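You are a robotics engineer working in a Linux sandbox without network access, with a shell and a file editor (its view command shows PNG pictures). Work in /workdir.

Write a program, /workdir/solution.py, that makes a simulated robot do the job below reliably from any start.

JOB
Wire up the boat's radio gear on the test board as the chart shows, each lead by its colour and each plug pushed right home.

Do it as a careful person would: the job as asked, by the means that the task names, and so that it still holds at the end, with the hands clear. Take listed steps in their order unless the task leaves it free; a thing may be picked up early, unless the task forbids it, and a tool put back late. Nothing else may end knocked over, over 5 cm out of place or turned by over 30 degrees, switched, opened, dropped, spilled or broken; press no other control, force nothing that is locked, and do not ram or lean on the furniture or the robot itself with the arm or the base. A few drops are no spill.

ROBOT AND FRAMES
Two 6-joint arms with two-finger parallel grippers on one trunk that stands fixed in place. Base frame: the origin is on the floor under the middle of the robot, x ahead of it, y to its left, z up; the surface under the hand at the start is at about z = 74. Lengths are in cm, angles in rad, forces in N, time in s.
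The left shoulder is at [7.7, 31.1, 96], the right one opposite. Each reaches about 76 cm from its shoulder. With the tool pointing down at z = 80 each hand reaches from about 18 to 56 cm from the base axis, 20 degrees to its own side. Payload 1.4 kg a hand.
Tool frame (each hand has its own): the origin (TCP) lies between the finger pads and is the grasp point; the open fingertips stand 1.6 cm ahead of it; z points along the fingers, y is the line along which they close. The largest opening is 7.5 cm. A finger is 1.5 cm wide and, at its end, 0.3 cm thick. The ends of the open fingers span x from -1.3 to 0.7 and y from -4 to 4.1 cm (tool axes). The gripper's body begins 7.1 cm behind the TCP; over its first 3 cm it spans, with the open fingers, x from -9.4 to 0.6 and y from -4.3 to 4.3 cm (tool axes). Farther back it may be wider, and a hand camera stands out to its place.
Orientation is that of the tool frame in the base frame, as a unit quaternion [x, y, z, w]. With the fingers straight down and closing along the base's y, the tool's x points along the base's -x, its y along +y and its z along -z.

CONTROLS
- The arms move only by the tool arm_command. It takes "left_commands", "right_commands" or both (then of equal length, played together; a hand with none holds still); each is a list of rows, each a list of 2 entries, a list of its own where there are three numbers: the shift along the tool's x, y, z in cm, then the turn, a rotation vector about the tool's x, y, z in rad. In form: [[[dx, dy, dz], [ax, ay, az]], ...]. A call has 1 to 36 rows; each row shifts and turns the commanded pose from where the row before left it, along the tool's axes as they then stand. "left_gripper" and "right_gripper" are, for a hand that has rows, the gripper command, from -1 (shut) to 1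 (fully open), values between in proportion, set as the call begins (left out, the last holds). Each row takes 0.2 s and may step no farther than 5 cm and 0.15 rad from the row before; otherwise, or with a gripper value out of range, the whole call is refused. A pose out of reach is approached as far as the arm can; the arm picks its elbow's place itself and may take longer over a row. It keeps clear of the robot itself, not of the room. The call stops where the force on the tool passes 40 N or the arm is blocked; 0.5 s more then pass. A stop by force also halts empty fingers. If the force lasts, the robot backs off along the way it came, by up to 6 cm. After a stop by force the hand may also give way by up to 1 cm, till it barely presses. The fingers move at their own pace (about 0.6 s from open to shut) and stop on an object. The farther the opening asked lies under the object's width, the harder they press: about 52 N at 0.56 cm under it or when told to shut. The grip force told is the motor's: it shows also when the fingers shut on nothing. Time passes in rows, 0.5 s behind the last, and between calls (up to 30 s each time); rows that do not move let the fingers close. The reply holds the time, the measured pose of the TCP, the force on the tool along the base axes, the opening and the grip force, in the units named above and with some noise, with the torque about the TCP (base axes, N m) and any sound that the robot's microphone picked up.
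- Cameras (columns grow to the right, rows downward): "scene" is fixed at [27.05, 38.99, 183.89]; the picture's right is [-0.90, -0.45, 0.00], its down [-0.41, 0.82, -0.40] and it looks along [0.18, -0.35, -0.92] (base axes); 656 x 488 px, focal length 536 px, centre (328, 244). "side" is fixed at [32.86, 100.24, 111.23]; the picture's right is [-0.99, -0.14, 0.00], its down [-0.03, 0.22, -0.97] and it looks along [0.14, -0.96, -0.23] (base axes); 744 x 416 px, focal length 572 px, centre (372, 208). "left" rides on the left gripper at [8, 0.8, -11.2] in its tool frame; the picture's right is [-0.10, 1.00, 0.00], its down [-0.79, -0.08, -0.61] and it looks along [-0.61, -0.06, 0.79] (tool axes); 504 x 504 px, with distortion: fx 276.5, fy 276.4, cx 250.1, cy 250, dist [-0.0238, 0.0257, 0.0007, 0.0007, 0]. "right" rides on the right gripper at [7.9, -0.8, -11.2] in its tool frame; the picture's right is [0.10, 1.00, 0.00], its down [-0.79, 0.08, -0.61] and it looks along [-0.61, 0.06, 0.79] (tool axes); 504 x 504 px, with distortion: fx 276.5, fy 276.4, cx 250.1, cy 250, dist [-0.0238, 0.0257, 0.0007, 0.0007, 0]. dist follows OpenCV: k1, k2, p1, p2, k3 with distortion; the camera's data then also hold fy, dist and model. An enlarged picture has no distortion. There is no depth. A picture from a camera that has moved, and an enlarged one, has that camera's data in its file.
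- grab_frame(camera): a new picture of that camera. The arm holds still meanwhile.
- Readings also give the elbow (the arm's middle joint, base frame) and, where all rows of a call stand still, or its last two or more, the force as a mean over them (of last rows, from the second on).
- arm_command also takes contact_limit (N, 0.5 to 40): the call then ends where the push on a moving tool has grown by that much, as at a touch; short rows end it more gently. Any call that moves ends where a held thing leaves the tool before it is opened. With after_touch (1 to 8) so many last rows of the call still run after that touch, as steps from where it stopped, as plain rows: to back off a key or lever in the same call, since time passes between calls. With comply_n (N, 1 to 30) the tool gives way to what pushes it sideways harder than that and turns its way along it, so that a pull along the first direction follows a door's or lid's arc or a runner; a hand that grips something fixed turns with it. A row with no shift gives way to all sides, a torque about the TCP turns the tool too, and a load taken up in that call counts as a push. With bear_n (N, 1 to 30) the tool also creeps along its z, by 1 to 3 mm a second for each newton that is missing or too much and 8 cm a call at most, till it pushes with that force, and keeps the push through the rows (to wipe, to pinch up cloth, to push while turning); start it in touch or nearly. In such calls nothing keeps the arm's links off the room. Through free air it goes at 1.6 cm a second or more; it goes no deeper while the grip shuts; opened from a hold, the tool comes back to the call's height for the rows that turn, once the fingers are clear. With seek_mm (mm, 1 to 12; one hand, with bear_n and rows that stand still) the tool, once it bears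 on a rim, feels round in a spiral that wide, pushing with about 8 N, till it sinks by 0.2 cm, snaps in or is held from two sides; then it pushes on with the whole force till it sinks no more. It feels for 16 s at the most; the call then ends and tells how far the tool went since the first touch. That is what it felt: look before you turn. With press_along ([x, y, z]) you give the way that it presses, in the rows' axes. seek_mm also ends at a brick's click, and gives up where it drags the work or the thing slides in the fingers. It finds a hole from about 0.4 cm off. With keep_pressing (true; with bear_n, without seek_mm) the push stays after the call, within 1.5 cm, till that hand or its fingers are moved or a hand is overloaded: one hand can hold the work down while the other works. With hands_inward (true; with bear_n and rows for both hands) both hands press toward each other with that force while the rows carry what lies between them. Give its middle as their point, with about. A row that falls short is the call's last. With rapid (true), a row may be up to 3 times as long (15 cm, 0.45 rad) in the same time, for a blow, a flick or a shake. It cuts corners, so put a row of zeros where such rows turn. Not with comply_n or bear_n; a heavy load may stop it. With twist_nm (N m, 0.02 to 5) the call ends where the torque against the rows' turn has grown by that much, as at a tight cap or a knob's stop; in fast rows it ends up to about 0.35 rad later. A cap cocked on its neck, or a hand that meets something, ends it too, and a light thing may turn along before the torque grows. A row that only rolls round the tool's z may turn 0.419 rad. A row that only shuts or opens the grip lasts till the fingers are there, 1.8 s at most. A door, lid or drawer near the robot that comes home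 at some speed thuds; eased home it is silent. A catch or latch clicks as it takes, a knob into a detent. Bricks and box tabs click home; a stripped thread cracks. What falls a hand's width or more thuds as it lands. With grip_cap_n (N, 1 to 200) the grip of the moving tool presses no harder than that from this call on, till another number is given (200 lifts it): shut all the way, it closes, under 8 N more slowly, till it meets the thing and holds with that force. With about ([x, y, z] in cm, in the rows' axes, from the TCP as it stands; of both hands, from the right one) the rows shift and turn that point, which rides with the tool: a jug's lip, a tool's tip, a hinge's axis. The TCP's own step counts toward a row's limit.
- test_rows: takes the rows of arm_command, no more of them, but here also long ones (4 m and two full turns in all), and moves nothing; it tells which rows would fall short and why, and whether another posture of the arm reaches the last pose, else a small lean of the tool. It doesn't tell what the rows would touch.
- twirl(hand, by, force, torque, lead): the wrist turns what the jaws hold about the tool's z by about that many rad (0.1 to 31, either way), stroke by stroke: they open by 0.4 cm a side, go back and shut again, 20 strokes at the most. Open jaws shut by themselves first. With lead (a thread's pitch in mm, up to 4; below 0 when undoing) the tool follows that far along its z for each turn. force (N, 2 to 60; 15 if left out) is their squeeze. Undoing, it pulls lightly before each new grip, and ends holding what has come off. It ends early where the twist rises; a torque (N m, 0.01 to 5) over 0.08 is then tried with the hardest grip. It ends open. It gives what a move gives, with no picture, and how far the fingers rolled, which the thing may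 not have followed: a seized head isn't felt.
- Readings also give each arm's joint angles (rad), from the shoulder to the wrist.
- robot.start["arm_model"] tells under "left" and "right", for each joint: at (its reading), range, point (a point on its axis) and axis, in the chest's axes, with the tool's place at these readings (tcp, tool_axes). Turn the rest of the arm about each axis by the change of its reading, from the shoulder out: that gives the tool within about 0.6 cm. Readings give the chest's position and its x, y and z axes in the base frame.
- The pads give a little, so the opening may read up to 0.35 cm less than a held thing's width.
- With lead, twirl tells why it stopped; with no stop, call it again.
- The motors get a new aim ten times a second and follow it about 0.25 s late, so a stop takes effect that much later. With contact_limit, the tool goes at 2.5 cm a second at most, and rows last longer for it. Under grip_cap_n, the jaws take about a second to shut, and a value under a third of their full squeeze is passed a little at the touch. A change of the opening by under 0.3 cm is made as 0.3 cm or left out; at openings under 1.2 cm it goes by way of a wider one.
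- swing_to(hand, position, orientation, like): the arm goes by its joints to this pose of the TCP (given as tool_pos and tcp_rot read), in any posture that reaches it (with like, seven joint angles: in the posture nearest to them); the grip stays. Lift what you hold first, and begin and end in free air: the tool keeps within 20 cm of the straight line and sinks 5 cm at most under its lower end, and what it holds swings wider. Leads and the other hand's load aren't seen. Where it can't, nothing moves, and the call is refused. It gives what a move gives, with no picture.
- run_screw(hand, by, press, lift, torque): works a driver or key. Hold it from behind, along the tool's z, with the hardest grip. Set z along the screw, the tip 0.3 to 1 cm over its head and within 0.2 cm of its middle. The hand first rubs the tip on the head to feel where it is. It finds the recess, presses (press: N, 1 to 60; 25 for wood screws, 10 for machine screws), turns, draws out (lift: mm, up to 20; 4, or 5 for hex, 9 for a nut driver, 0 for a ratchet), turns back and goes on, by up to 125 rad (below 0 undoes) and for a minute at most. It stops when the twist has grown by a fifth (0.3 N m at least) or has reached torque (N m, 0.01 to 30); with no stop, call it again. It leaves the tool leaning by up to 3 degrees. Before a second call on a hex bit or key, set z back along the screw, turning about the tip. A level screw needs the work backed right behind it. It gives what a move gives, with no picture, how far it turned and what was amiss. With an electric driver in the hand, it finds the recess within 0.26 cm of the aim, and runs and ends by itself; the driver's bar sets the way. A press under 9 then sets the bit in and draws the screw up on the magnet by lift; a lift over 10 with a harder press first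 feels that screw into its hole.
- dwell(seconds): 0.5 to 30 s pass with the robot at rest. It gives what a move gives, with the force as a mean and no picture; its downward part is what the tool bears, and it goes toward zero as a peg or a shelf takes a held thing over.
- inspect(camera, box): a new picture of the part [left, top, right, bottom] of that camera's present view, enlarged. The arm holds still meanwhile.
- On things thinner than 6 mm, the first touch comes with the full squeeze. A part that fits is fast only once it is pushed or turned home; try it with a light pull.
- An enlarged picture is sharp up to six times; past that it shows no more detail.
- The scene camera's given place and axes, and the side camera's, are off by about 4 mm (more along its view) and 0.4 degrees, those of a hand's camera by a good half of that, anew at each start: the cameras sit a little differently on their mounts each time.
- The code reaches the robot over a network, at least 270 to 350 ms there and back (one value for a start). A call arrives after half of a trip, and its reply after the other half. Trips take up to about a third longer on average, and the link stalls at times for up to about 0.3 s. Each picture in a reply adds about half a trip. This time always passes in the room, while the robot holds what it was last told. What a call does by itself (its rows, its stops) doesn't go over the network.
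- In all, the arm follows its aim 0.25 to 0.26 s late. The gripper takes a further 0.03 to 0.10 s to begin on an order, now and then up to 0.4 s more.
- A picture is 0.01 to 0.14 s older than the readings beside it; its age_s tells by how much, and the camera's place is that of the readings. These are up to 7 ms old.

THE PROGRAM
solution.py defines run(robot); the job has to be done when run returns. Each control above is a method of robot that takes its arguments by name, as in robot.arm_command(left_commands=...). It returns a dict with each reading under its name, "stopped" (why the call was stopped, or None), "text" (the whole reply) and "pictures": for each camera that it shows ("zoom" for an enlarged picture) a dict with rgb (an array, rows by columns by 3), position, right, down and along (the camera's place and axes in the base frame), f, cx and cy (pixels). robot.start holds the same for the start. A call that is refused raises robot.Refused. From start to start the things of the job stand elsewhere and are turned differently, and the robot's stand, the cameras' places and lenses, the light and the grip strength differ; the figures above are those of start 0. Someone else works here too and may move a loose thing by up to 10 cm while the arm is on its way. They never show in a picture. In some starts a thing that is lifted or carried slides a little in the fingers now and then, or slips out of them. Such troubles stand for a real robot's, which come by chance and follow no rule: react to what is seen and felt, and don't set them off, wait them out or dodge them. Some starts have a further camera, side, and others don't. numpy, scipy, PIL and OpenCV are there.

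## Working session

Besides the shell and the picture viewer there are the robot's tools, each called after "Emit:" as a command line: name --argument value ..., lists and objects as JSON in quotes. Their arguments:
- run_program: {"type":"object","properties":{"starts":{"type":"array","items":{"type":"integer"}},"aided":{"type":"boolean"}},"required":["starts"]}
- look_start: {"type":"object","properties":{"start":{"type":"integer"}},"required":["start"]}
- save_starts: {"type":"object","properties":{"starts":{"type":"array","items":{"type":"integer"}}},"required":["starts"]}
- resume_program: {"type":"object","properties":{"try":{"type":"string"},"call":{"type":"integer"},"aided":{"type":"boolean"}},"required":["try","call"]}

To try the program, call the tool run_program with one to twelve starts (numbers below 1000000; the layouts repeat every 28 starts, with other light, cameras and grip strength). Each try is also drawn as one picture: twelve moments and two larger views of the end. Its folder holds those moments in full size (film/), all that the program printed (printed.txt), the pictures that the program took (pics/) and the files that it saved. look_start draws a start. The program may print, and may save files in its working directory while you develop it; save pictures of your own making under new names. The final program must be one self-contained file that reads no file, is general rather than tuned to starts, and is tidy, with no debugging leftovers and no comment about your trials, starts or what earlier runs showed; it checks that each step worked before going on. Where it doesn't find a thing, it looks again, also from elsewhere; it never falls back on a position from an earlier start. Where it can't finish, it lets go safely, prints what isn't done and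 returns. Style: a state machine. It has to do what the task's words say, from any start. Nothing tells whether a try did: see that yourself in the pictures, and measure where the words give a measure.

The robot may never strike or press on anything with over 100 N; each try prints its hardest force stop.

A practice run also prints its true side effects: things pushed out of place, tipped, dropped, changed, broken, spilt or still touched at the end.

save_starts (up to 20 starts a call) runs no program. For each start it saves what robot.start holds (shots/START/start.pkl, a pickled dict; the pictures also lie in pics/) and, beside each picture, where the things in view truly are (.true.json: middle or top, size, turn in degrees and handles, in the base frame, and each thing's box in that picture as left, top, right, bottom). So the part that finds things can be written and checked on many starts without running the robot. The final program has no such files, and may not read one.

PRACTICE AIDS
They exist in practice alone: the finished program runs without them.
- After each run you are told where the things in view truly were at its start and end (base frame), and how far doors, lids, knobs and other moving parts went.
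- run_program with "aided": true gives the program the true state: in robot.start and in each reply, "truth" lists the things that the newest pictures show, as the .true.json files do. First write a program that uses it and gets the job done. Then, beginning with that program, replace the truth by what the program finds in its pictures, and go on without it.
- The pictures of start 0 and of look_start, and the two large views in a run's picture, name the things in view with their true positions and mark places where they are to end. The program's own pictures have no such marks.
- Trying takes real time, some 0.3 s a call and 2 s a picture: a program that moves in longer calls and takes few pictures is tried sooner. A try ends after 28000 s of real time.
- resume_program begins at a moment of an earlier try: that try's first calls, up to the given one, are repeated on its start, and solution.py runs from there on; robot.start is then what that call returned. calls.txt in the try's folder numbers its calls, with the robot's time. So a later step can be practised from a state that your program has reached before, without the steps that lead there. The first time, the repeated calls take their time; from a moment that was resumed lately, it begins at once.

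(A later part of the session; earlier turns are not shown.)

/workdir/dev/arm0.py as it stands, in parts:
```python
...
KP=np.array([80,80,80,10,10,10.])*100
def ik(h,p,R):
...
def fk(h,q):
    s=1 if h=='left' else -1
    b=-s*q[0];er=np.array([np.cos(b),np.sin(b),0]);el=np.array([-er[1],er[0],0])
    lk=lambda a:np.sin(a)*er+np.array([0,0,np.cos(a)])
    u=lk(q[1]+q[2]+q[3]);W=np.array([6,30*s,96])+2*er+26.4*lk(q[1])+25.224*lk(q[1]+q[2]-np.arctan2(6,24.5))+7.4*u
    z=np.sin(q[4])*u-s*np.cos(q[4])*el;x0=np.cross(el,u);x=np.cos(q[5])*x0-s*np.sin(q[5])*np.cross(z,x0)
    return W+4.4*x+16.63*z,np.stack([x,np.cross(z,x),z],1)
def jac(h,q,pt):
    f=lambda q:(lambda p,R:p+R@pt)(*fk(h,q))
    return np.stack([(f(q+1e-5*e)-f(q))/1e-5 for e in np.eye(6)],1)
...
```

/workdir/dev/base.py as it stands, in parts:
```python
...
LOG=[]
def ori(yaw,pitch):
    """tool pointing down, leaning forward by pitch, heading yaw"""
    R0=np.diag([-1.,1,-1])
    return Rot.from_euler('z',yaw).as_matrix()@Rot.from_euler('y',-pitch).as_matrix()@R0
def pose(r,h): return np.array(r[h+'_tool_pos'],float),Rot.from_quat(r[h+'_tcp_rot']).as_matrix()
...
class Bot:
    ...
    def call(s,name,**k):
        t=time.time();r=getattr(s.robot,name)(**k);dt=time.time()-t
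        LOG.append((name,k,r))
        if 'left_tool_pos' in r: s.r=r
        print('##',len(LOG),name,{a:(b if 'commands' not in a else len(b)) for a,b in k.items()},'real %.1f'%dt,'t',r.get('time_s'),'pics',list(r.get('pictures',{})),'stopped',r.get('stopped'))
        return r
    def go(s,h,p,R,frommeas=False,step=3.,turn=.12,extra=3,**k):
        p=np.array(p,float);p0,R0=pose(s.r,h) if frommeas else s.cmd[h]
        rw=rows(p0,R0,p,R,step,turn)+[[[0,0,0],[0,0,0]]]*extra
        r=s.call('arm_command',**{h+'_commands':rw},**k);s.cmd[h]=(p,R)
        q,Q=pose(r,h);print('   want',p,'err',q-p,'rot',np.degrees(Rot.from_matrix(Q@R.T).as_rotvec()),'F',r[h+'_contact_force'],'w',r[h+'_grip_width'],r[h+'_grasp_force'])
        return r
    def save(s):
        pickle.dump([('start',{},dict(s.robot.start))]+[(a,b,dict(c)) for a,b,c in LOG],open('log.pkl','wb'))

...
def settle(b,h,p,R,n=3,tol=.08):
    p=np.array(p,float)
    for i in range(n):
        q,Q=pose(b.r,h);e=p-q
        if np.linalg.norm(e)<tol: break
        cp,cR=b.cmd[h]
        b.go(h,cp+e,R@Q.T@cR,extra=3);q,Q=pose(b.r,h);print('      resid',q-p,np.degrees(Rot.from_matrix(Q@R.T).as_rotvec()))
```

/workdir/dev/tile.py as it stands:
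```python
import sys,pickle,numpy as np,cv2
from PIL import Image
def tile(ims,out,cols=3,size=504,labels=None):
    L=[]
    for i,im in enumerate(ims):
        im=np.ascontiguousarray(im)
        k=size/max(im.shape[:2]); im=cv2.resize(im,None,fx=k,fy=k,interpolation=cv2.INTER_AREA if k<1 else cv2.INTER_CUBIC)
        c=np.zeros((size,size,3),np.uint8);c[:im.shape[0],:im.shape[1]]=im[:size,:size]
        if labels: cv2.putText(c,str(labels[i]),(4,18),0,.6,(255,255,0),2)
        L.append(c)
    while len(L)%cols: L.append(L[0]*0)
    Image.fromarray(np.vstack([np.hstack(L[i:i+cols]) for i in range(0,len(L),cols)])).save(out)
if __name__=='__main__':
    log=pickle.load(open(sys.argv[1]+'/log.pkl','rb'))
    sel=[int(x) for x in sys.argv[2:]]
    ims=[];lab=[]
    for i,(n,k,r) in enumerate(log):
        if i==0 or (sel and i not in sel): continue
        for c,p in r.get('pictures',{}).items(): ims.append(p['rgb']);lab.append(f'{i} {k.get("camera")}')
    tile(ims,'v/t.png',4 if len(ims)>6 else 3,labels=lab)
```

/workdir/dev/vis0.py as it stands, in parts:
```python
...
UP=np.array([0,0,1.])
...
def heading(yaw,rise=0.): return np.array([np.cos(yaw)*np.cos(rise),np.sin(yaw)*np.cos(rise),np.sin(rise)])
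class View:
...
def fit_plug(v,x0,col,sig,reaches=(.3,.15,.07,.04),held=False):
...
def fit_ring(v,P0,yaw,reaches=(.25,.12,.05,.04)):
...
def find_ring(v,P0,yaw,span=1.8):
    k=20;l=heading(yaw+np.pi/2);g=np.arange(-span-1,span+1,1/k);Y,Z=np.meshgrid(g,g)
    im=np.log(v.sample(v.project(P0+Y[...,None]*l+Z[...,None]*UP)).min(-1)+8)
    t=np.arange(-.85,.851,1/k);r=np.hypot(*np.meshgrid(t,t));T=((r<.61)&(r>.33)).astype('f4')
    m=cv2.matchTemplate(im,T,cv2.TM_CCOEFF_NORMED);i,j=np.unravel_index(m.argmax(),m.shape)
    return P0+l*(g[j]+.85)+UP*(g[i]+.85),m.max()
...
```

View /workdir/v/t.png

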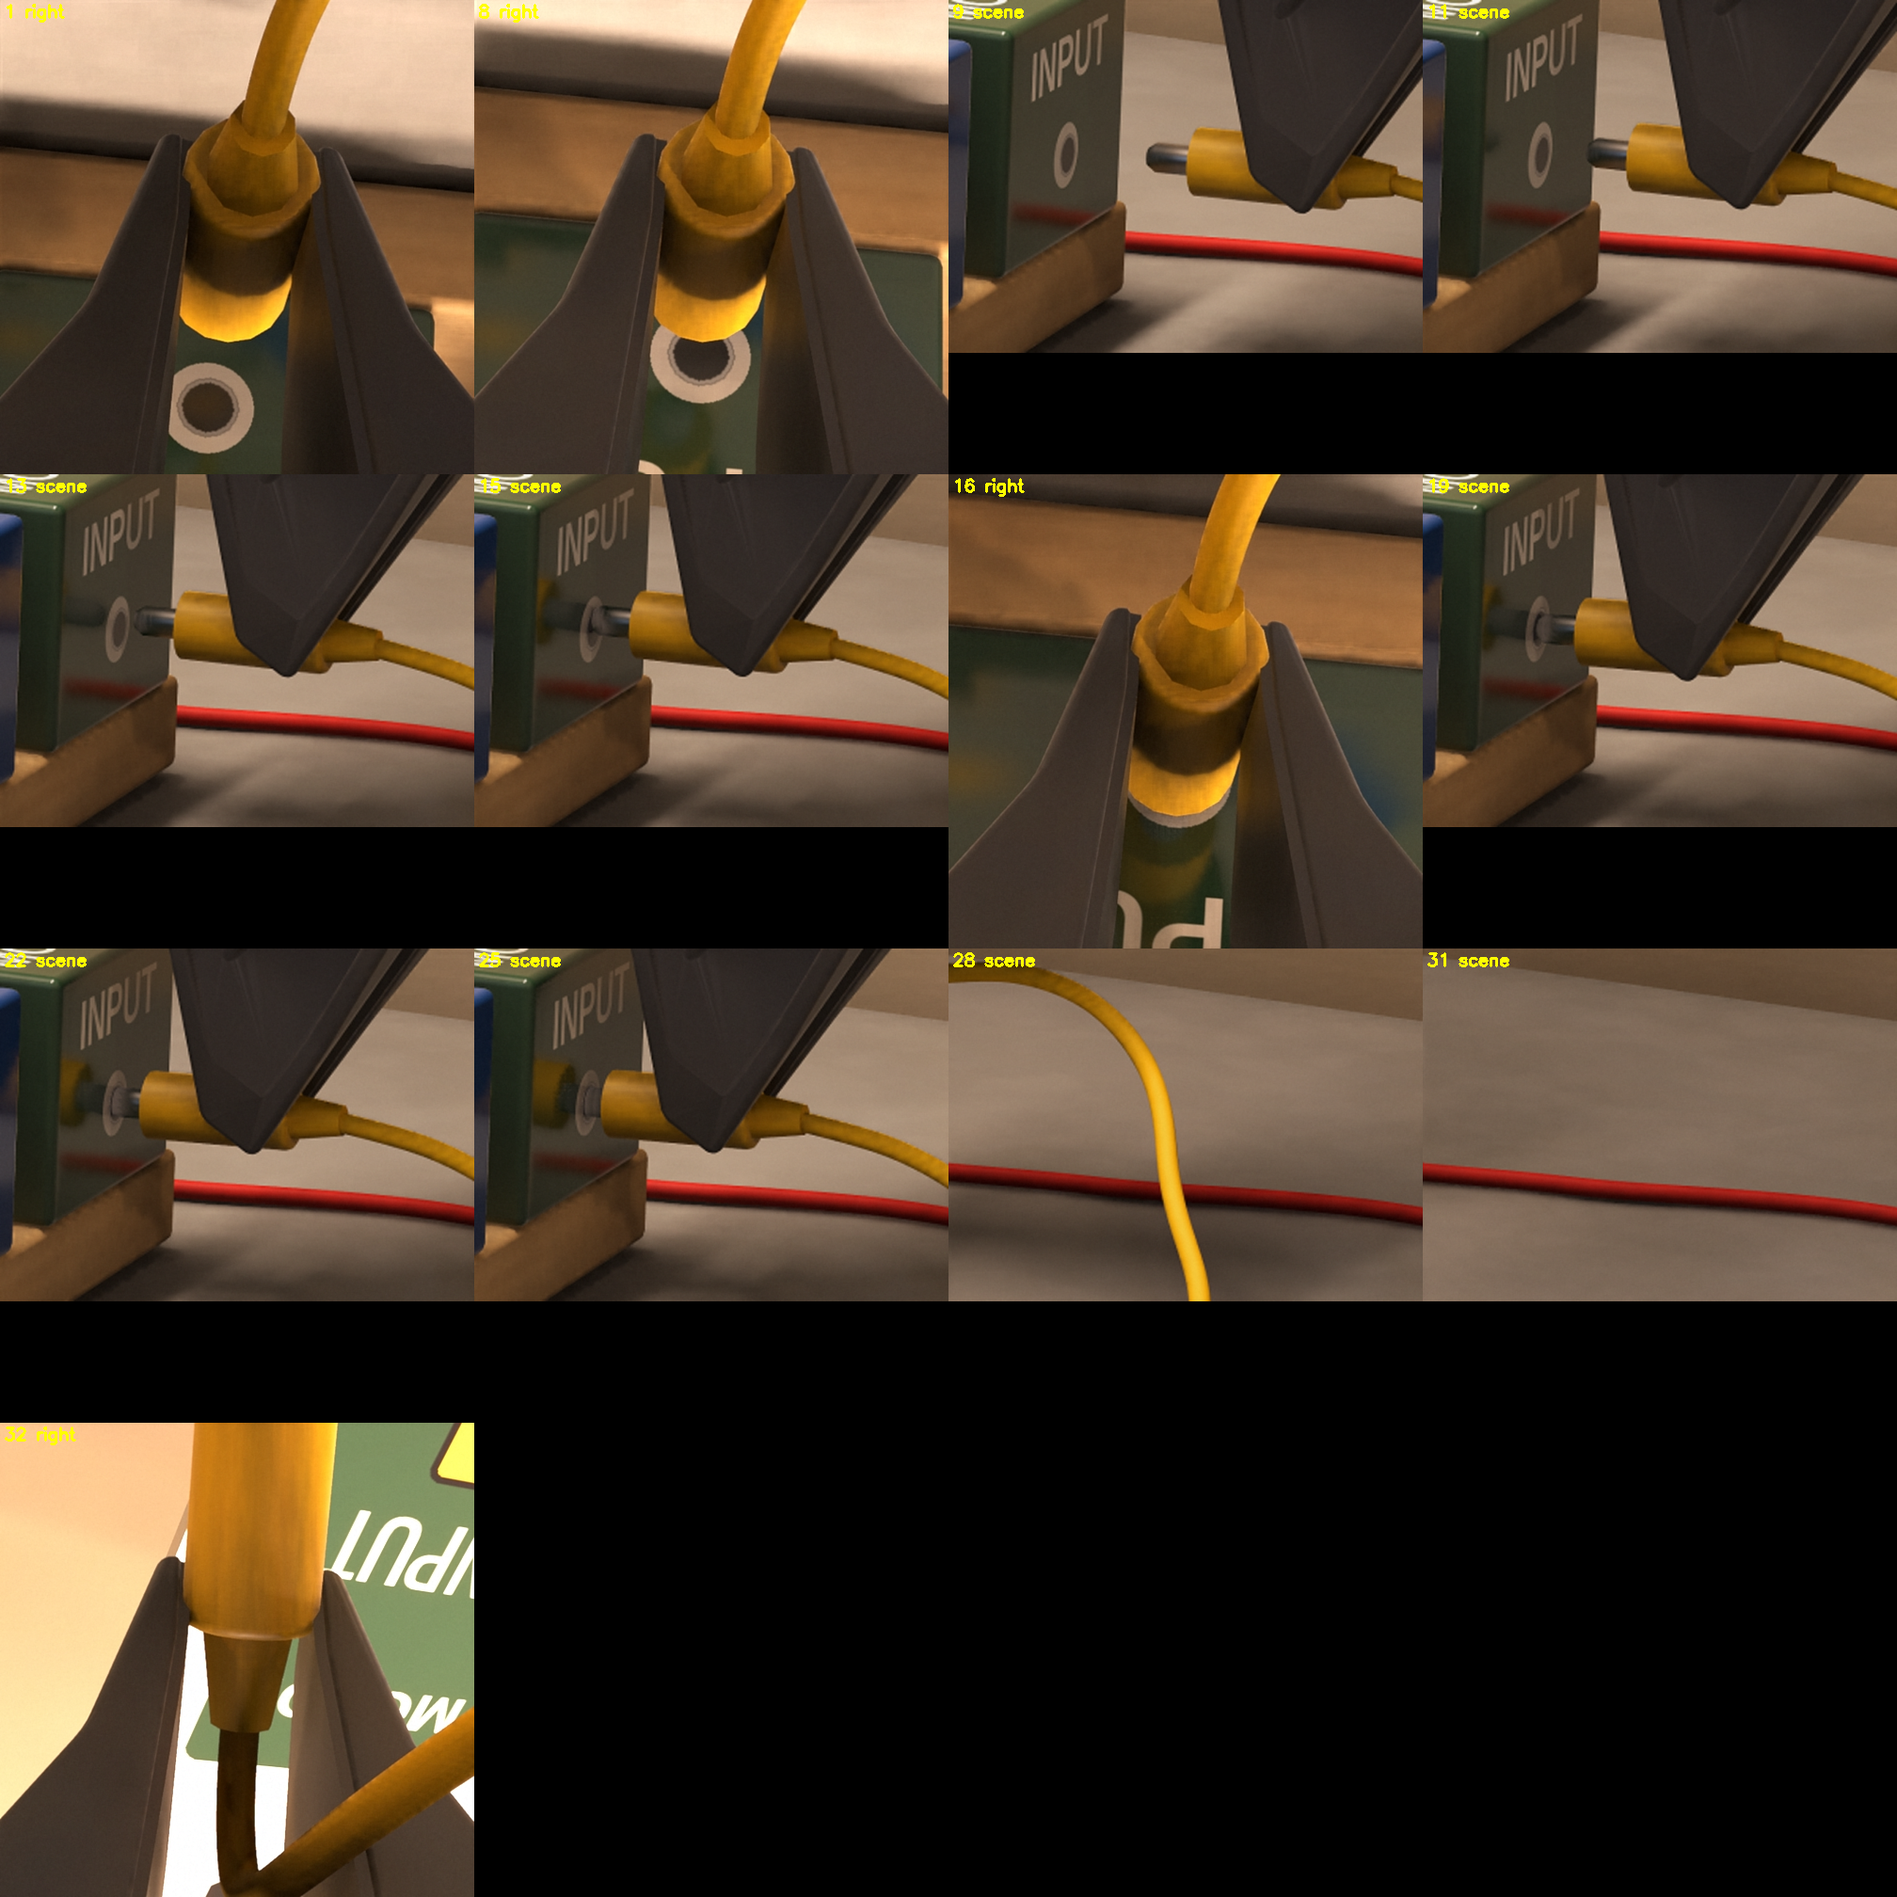

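```bash
cd /workdir
python dev/tile.py runs/004_start0
```

```text
(no output)
```

View /workdir/v/t.png

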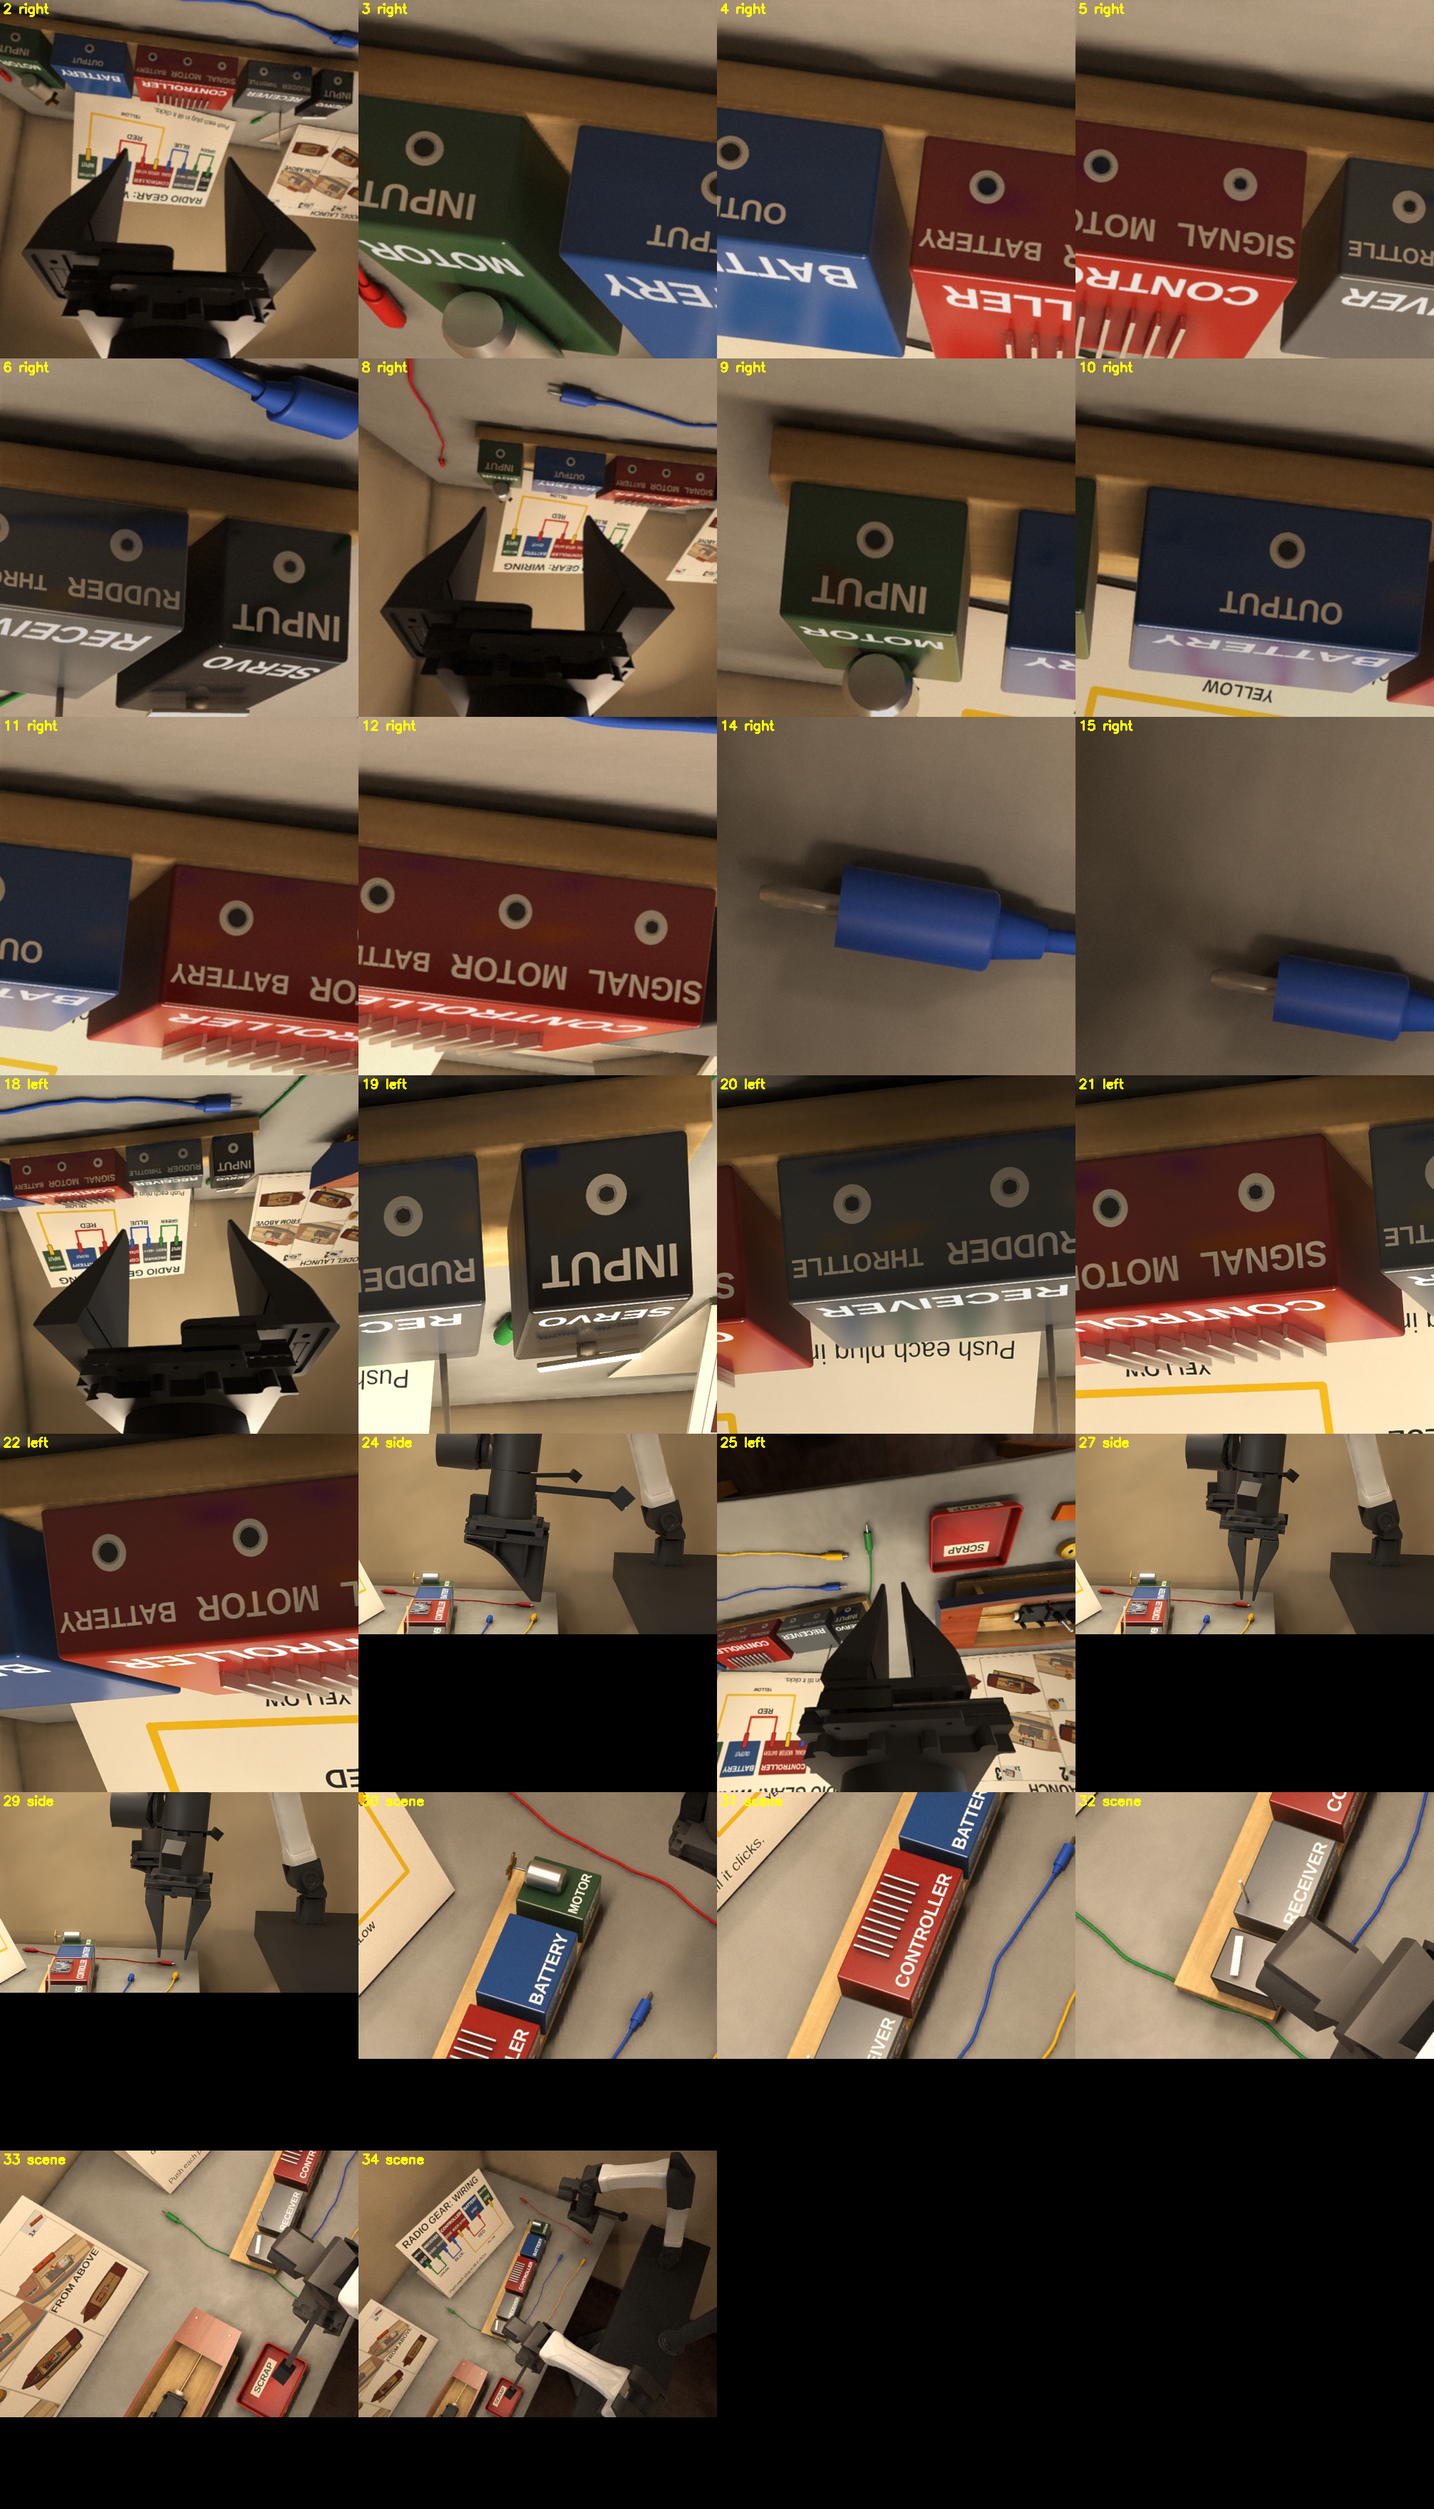

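View /workdir/runs/011_start23/film.png

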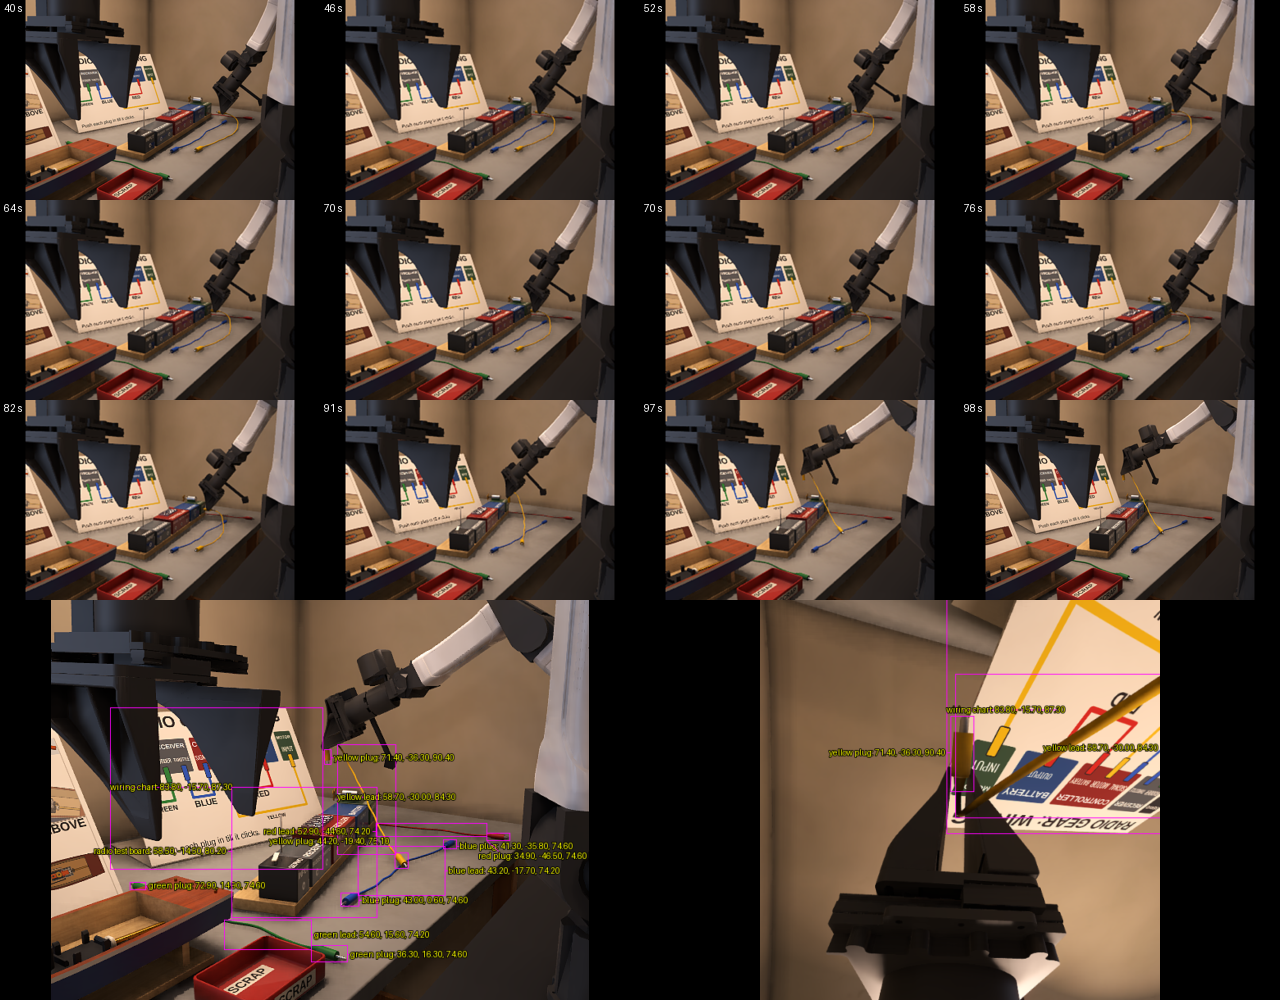

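```bash
cd /workdir; cat > dev/ins4.py <<'EOF'
import io,contextlib
def quiet(f,*a,**k):
    with contextlib.redirect_stdout(io.StringIO()): return f(*a,**k)
def extra(r): return r['text'].split('time_s')[0],r['text'].split('chest axes')[1].split('\n')[1:-1],[(k,v) for k,v in r.items() if 'sound' in k or 'hear' in k]
def run(robot):
    b=Bot(robot);D=np.radians;h='right';a=D(4);n=heading(a);l=heading(a+np.pi/2);B=np.stack([n,l,UP])
    hold=np.array([-1.33,0,2.28]);dh=np.array([-np.cos(D(35)),0,np.sin(D(35))])
    S=np.array([49.05,-37.75,77.46])
    def look():
        nonlocal S
        r=quiet(b.call,'inspect',camera=h,box=[208,186,292,270]);v=View(r['pictures']['zoom']);p,R=pose(b.r,h);d=R@dh
        x,good,q,ok=fit_plug(v,np.r_[p+R@hold,np.arctan2(d[1],d[0]),np.arcsin(d[2])],'yellow',np.array([.5,.5,.5,.2,.1]),held=True)
        P,sc=find_ring(v,S,a,.8);s,g2,q2,ok2=fit_ring(v,P,a)
        if g2.sum()>44: S=s
        d=heading(x[3],x[4]);tip=x[:3]+d*1.0
        print(len(LOG),'  plug in tool',R.T@(x[:3]-p),np.degrees(x[3:]),good.sum(),'ring',s,round(sc,2),g2.sum(),'tip-ring',B@(tip-S))
        return R.T@(tip-p),R.T@d
    def scene():
        r=quiet(b.call,'inspect',camera='scene',box=[435,255,485,290]);print(len(LOG),[(t['centre'],t['yaw'],t.get('tilt')) for t in r.get('truth',[]) if t['name'] in('yellow plug','radio test board')])
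    # hold
    g='left';P=np.array([49.8,-14.9,80.7]);Rg=ori(D(-45),D(52));ft=np.array([0,0,1.6])
    b.go(g,[38,5,92],ori(D(-30),D(40)),left_gripper=-1)
    b.go(g,P-Rg@ft+UP*3,Rg);settle(b,g,P-Rg@ft+UP*3,Rg,1)
    r=b.go(g,b.cmd[g][0]-UP*5,b.cmd[g][1],step=.4,contact_limit=5);print(extra(r));b.cmd[g]=pose(r,g)
    q=ik(g,*b.cmd[g])
    for f in(8,16,24):
        r=b.go(g,*fk(g,q+jac(g,q,ft).T@(-UP*f)/KP),step=1.5,turn=.05);print(f,pose(r,g)[0]+pose(r,g)[1]@ft,extra(r))
    b.call('grab_frame',camera='scene')
    tip,d=look();p,R=pose(b.r,h)
    R=Rot.align_vectors([n],[R@d])[0].as_matrix()@R
    def where(): p,Q=pose(b.r,h);return B@(p+Q@tip-S)
    off=np.zeros(6)
    def goq(q,**k): return quiet(b.go,h,*fk(h,q),**k)
    def goal(e): return ik(h,S+np.array(e)@B-R@tip,R)
    for i in range(3):
        goq(goal([-3,0,.2])+off,step=1,extra=0);goq(goal([-1.4,0,.2])+off,step=.4,extra=2);off+=goal([-1.4,0,.2])-ik(h,*pose(b.r,h));print('pass',where(),off)
    tip,d=look();scene()
    for g in(-.8,-.3,.1,.5):
        goq(goal([g,0,.2])+off,step=.2,extra=2);print(g,where(),b.r[h+'_contact_force'])
    look();scene()
    for f in(2,4,6,8,10,12,14,16,18,20,22):
        q=goal([min(1.3,where()[0]+.1),0,.2]);goq(q+off+jac(h,q,tip).T@(n*f-UP*f*.15)/KP,step=.4,extra=2);r=b.r
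        print(f,where(),r[h+'_contact_force'],r['left_contact_force'],np.degrees(Rot.from_matrix(pose(r,h)[1]@R.T).as_rotvec()),extra(r))
        if f%4==0: scene()
        if 'click' in r['text'] or where()[0]>2: print(r['text']);break
    look();scene()
    b.save()
EOF
cat dev/base.py dev/vis0.py dev/arm0.py dev/ins4.py > solution.py
```

```text
(no output)
```

Emit:
resume_program --try "006_start23" --call 25 --aided true

```text
start 23: the program ran to its end; ended at 114 s after 41 calls; force stops 0; side effects: rg board is still touched; rg yellow b is still touched; picture: runs/012_start23/film.png
truly, at the start (base frame, cm): green lead middle [54.6, 15.6, 74.2]; green plug middle [36.3, 16.3, 74.6], turned 88.0 degrees; green plug middle [72.9, 14.9, 74.6], turned -92.0 degrees; blue lead middle [42.2, -17.3, 74.2]; blue plug middle [43.0, 1.0, 74.6], turned -2.0 degrees; blue plug middle [41.4, -35.6, 74.6], turned 178.0 degrees; yellow lead middle [36.4, -20.2, 74.2]; yellow plug middle [38.0, 0.4, 74.6], turned -4.0 degrees; yellow plug middle [34.9, -40.7, 74.6], turned 176.0 degrees; red lead middle [52.9, -44.6, 74.2]; red plug middle [34.9, -46.5, 74.6], turned 96.0 degrees; red plug middle [70.9, -42.9, 74.6], turned -84.0 degrees; radio test board middle [52.9, -14.7, 80.2], turned -86.0 degrees; scrap tray middle [38.5, 26.0, 75.4], turned -90.0 degrees
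truly, at the end (base frame, cm): green lead middle [54.6, 15.6, 74.2]; green plug middle [36.3, 16.3, 74.6], turned 88.0 degrees; green plug middle [72.9, 14.9, 74.6], turned -92.0 degrees; blue lead middle [42.2, -17.3, 74.2]; blue plug middle [43.0, 1.0, 74.6], turned -2.0 degrees; blue plug middle [41.4, -35.6, 74.6], turned 178.0 degrees; yellow lead middle [38.0, -23.9, 75.0]; yellow plug middle [37.3, -4.0, 74.6], turned -7.0 degrees; yellow plug middle [48.3, -37.8, 77.7], turned -85.0 degrees; red lead middle [52.9, -44.6, 74.2]; red plug middle [34.9, -46.5, 74.6], turned 96.0 degrees; red plug middle [70.9, -42.9, 74.6], turned -84.0 degrees; radio test board middle [53.1, -14.7, 80.2], turned -86.0 degrees; wiring chart middle [81.7, -16.6, 87.3], turned -108.0 degrees; scrap tray middle [38.5, 26.0, 75.4], turned -90.0 degrees
212] [ 0.008  0.021 -0.022  0.02   0.02   0.014]
16   plug in tool [-1.337  0.027  2.267] [ 3.844 -0.201] 27 ring [ 49.213 -37.533  77.399] 0.54 35 tip-ring [-1.346  0.102  0.213]
17 [([37.3, -4.0, 74.6], -6.0, 90), ([45.6, -38.0, 78.0], -85.0, 89), ([52.9, -14.7, 80.2], -86.0, 0)]
-0.8 [-0.86   0.028  0.223] [-3.3, 0.2, 0.9]
-0.3 [-0.355 -0.023  0.127] [-3.1, 0.4, -0.1]
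0.1 [ 0.068 -0.023  0.214] [-2.5, 0.2, 0.1]
0.5 [ 0.057  0.156 -0.017] [-3.6, 0.7, 3.9]
22   plug in tool [-1.326  0.007  2.277] [3.96  0.065] 30 ring [ 46.58  -37.86   78.442] 0.28 22 tip-ring [ 0.053  0.136 -0.008]
23 [([37.3, -4.0, 74.6], -7.0, 90), ([47.0, -37.8, 77.7], -85.0, 89), ([52.9, -14.7, 80.2], -86.0, 0)]
2 [0.138 0.129 0.03 ] [-1.7, 0.2, 1.1] [-1.3, 1.4, 7.1] [0.32  1.084 0.081] ('', [], [])
4 [0.236 0.202 0.046] [-3.0, -0.2, 0.2] [-2.0, 1.5, 7.3] [0.324 0.973 0.08 ] ('', [], [])
26 [([37.3, -4.0, 74.6], -7.0, 90), ([47.1, -37.8, 77.8], -85.0, 89), ([52.9, -14.7, 80.2], -86.0, 0)]
6 [0.342 0.205 0.081] [-5.2, -0.6, -1.4] [-2.0, 2.2, 7.6] [0.334 0.722 0.082] ('', [], [])
8 [0.509 0.193 0.12 ] [-7.4, -0.1, -0.9] [-1.5, 2.0, 7.7] [0.345 0.391 0.079] ('', [], [])
29 [([37.3, -4.0, 74.6], -7.0, 90), ([47.2, -37.8, 77.7], -85.0, 89), ([52.9, -14.7, 80.2], -86.0, 0)]
10 [0.633 0.215 0.138] [-9.5, 0.0, 0.3] [-1.7, 1.1, 6.8] [0.43  0.253 0.224] ('', [], [])
12 [0.82  0.238 0.151] [-13.1, 0.2, 0.3] [-1.4, 1.7, 7.8] [0.327 0.029 0.19 ] ('', [], [])
32 [([37.3, -4.0, 74.6], -7.0, 90), ([47.4, -37.8, 77.7], -85.0, 89), ([52.9, -14.7, 80.2], -86.0, 0)]
14 [0.946 0.244 0.195] [-16.1, -0.4, 2.1] [-1.0, 1.7, 7.3] [ 0.368 -0.222  0.082] ('', [], [])
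16 [1.47  0.139 0.073] [-1.1, 1.1, 1.8] [1.1, -0.4, 2.0] [ 0.244 -0.699  0.161] ('', ['heard: snap', 'stops so far: 3'], [('heard', 'snap')])
35 [([37.3, -4.0, 74.6], -7.0, 90), ([48.3, -37.8, 77.7], -85.0, 90), ([53.1, -14.7, 80.2], -86.0, 0)]
18 [1.492 0.167 0.063] [-4.5, 0.0, 1.3] [0.0, 0.7, 0.2] [ 0.244 -0.699  0.161] ('', [], [])
20 [1.545 0.174 0.089] [-6.3, -0.5, 2.5] [-0.7, -0.4, -0.3] [ 0.247 -0.809  0.16 ] ('', [], [])
38 [([37.3, -4.0, 74.6], -7.0, 90), ([48.3, -37.8, 77.7], -85.0, 90), ([53.1, -14.7, 80.2], -86.0, 0)]
22 [1.595 0.186 0.109] [-9.6, -0.5, 2.2] [0.4, 0.4, 0.2] [ 0.216 -0.81   0.27 ] ('', [], [])
40   plug in tool [-1.724 -0.053  1.998] [ 1.291 15.923] 20 ring [ 43.115 -39.214  80.069] 0.28 10 tip-ring [1.739 0.061 0.805]
41 [([37.3, -4.0, 74.6], -7.0, 90), ([48.3, -37.8, 77.7], -85.0, 90), ([53.1, -14.7, 80.2], -86.0, 0)]
```

```bash
cd /workdir; cat runs/012_start23/printed.txt | cut -c1-260|head -60;python dev/tile.py runs/012_start23
```

```text
## 1 arm_command {'left_commands': 18, 'left_gripper': -1} real 4.1 t 46.3 pics [] stopped None
   want [38.  5. 92.] err [-0.9   0.79 -0.47] rot [ 0.669  1.932 -0.921] F [-0.8, 1.1, -0.7] w 0.0 34.5
## 2 arm_command {'left_commands': 11} real 3.1 t 49.4 pics [] stopped None
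   want [ 48.908 -14.008  84.685] err [0.032 0.898 0.585] rot [0.461 0.724 1.856] F [-2.6, 2.2, 0.0] w 0.0 34.7
## 3 arm_command {'left_commands': 4} real 1.4 t 51.0 pics [] stopped None
   want [ 48.877 -14.907  84.1  ] err [0.053 1.147 0.42 ] rot [0.851 1.036 2.121] F [-2.5, 3.4, 0.8] w 0.0 34.9
      resid [ 0.022  0.248 -0.165] [0.387 0.317 0.264]
## 4 arm_command {'left_commands': 16, 'contact_limit': 5} real 4.3 t 55.1 pics [] stopped None
   want [ 48.877 -14.907  79.1  ] err [ 1.113 -0.103  2.83 ] rot [-1.986 -1.644  2.114] F [0.3, 0.6, 2.5] w 0.0 34.4
('', [], [])
## 5 arm_command {'left_commands': 10} real 3.3 t 58.5 pics [] stopped stopped in row 10 (left hand): the arm was blocked (hand on something outside); the commanded pose is now the measured one
   want [ 46.288 -11.222  74.589] err [ 3.912 -3.888  7.371] rot [-11.071 -10.93   -0.049] F [-0.1, 0.6, 1.4] w 0.0 34.6
8 [ 51.148 -16.05   81.078] ('', ['stops so far: 1'], [])
## 6 arm_command {'left_commands': 9} real 2.5 t 61.6 pics [] stopped stopped in row 9 (left hand): the arm was blocked (hand on something outside); the commanded pose is now the measured one
   want [41.825 -6.651 68.672] err [ 8.535 -8.579 13.298] rot [-21.092 -20.863   0.05 ] F [0.5, 0.4, 0.2] w 0.0 34.7
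16 [ 51.307 -16.164  81.08 ] ('', ['stops so far: 2'], [])
## 7 arm_command {'left_commands': 9} real 2.6 t 64.3 pics [] stopped None
   want [36.86  -1.561 64.359] err [ 13.78  -13.859  17.361] rot [-30.483 -30.155  -0.036] F [-2.4, 2.0, 7.1] w 0.0 34.8
24 [ 51.574 -16.34   80.803] ('', [], [])
## 8 grab_frame {'camera': 'scene'} real 0.9 t None pics ['scene'] stopped None
9   plug in tool [-1.337 -0.018  2.27 ] [4.133 3.211] 26 ring [ 49.114 -37.698  77.496] 0.9 51 tip-ring [-3.353 -0.079 -0.292]
pass [-1.531  0.14   0.624] [ 0.008  0.022 -0.028  0.026  0.024  0.016]
pass [-1.405 -0.143  0.229] [ 0.011  0.022 -0.026  0.024  0.023  0.015]
pass [-1.344  0.061  0.212] [ 0.008  0.021 -0.022  0.02   0.02   0.014]
16   plug in tool [-1.337  0.027  2.267] [ 3.844 -0.201] 27 ring [ 49.213 -37.533  77.399] 0.54 35 tip-ring [-1.346  0.102  0.213]
17 [([37.3, -4.0, 74.6], -6.0, 90), ([45.6, -38.0, 78.0], -85.0, 89), ([52.9, -14.7, 80.2], -86.0, 0)]
-0.8 [-0.86   0.028  0.223] [-3.3, 0.2, 0.9]
-0.3 [-0.355 -0.023  0.127] [-3.1, 0.4, -0.1]
0.1 [ 0.068 -0.023  0.214] [-2.5, 0.2, 0.1]
0.5 [ 0.057  0.156 -0.017] [-3.6, 0.7, 3.9]
22   plug in tool [-1.326  0.007  2.277] [3.96  0.065] 30 ring [ 46.58  -37.86   78.442] 0.28 22 tip-ring [ 0.053  0.136 -0.008]
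23 [([37.3, -4.0, 74.6], -7.0, 90), ([47.0, -37.8, 77.7], -85.0, 89), ([52.9, -14.7, 80.2], -86.0, 0)]
2 [0.138 0.129 0.03 ] [-1.7, 0.2, 1.1] [-1.3, 1.4, 7.1] [0.32  1.084 0.081] ('', [], [])
4 [0.236 0.202 0.046] [-3.0, -0.2, 0.2] [-2.0, 1.5, 7.3] [0.324 0.973 0.08 ] ('', [], [])
26 [([37.3, -4.0, 74.6], -7.0, 90), ([47.1, -37.8, 77.8], -85.0, 89), ([52.9, -14.7, 80.2], -86.0, 0)]
6 [0.342 0.205 0.081] [-5.2, -0.6, -1.4] [-2.0, 2.2, 7.6] [0.334 0.722 0.082] ('', [], [])
8 [0.509 0.193 0.12 ] [-7.4, -0.1, -0.9] [-1.5, 2.0, 7.7] [0.345 0.391 0.079] ('', [], [])
29 [([37.3, -4.0, 74.6], -7.0, 90), ([47.2, -37.8, 77.7], -85.0, 89), ([52.9, -14.7, 80.2], -86.0, 0)]
10 [0.633 0.215 0.138] [-9.5, 0.0, 0.3] [-1.7, 1.1, 6.8] [0.43  0.253 0.224] ('', [], [])
12 [0.82  0.238 0.151] [-13.1, 0.2, 0.3] [-1.4, 1.7, 7.8] [0.327 0.029 0.19 ] ('', [], [])
32 [([37.3, -4.0, 74.6], -7.0, 90), ([47.4, -37.8, 77.7], -85.0, 89), ([52.9, -14.7, 80.2], -86.0, 0)]
14 [0.946 0.244 0.195] [-16.1, -0.4, 2.1] [-1.0, 1.7, 7.3] [ 0.368 -0.222  0.082] ('', [], [])
16 [1.47  0.139 0.073] [-1.1, 1.1, 1.8] [1.1, -0.4, 2.0] [ 0.244 -0.699  0.161] ('', ['heard: snap', 'stops so far: 3'], [('heard', 'snap')])
35 [([37.3, -4.0, 74.6], -7.0, 90), ([48.3, -37.8, 77.7], -85.0, 90), ([53.1, -14.7, 80.2], -86.0, 0)]
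18 [1.492 0.167 0.063] [-4.5, 0.0, 1.3] [0.0, 0.7, 0.2] [ 0.244 -0.699  0.161] ('', [], [])
20 [1.545 0.174 0.089] [-6.3, -0.5, 2.5] [-0.7, -0.4, -0.3] [ 0.247 -0.809  0.16 ] ('', [], [])
38 [([37.3, -4.0, 74.6], -7.0, 90), ([48.3, -37.8, 77.7], -85.0, 90), ([53.1, -14.7, 80.2], -86.0, 0)]
22 [1.595 0.186 0.109] [-9.6, -0.5, 2.2] [0.4, 0.4, 0.2] [ 0.216 -0.81   0.27 ] ('', [], [])
40   plug in tool [-1.724 -0.053  1.998] [ 1.291 15.923] 20 ring [ 43.115 -39.214  80.069] 0.28 10 tip-ring [1.739 0.061 0.805]
41 [([37.3, -4.0, 74.6], -7.0, 90), ([48.3, -37.8, 77.7], -85.0, 90), ([53.1, -14.7, 80.2], -86.0, 0)]
```

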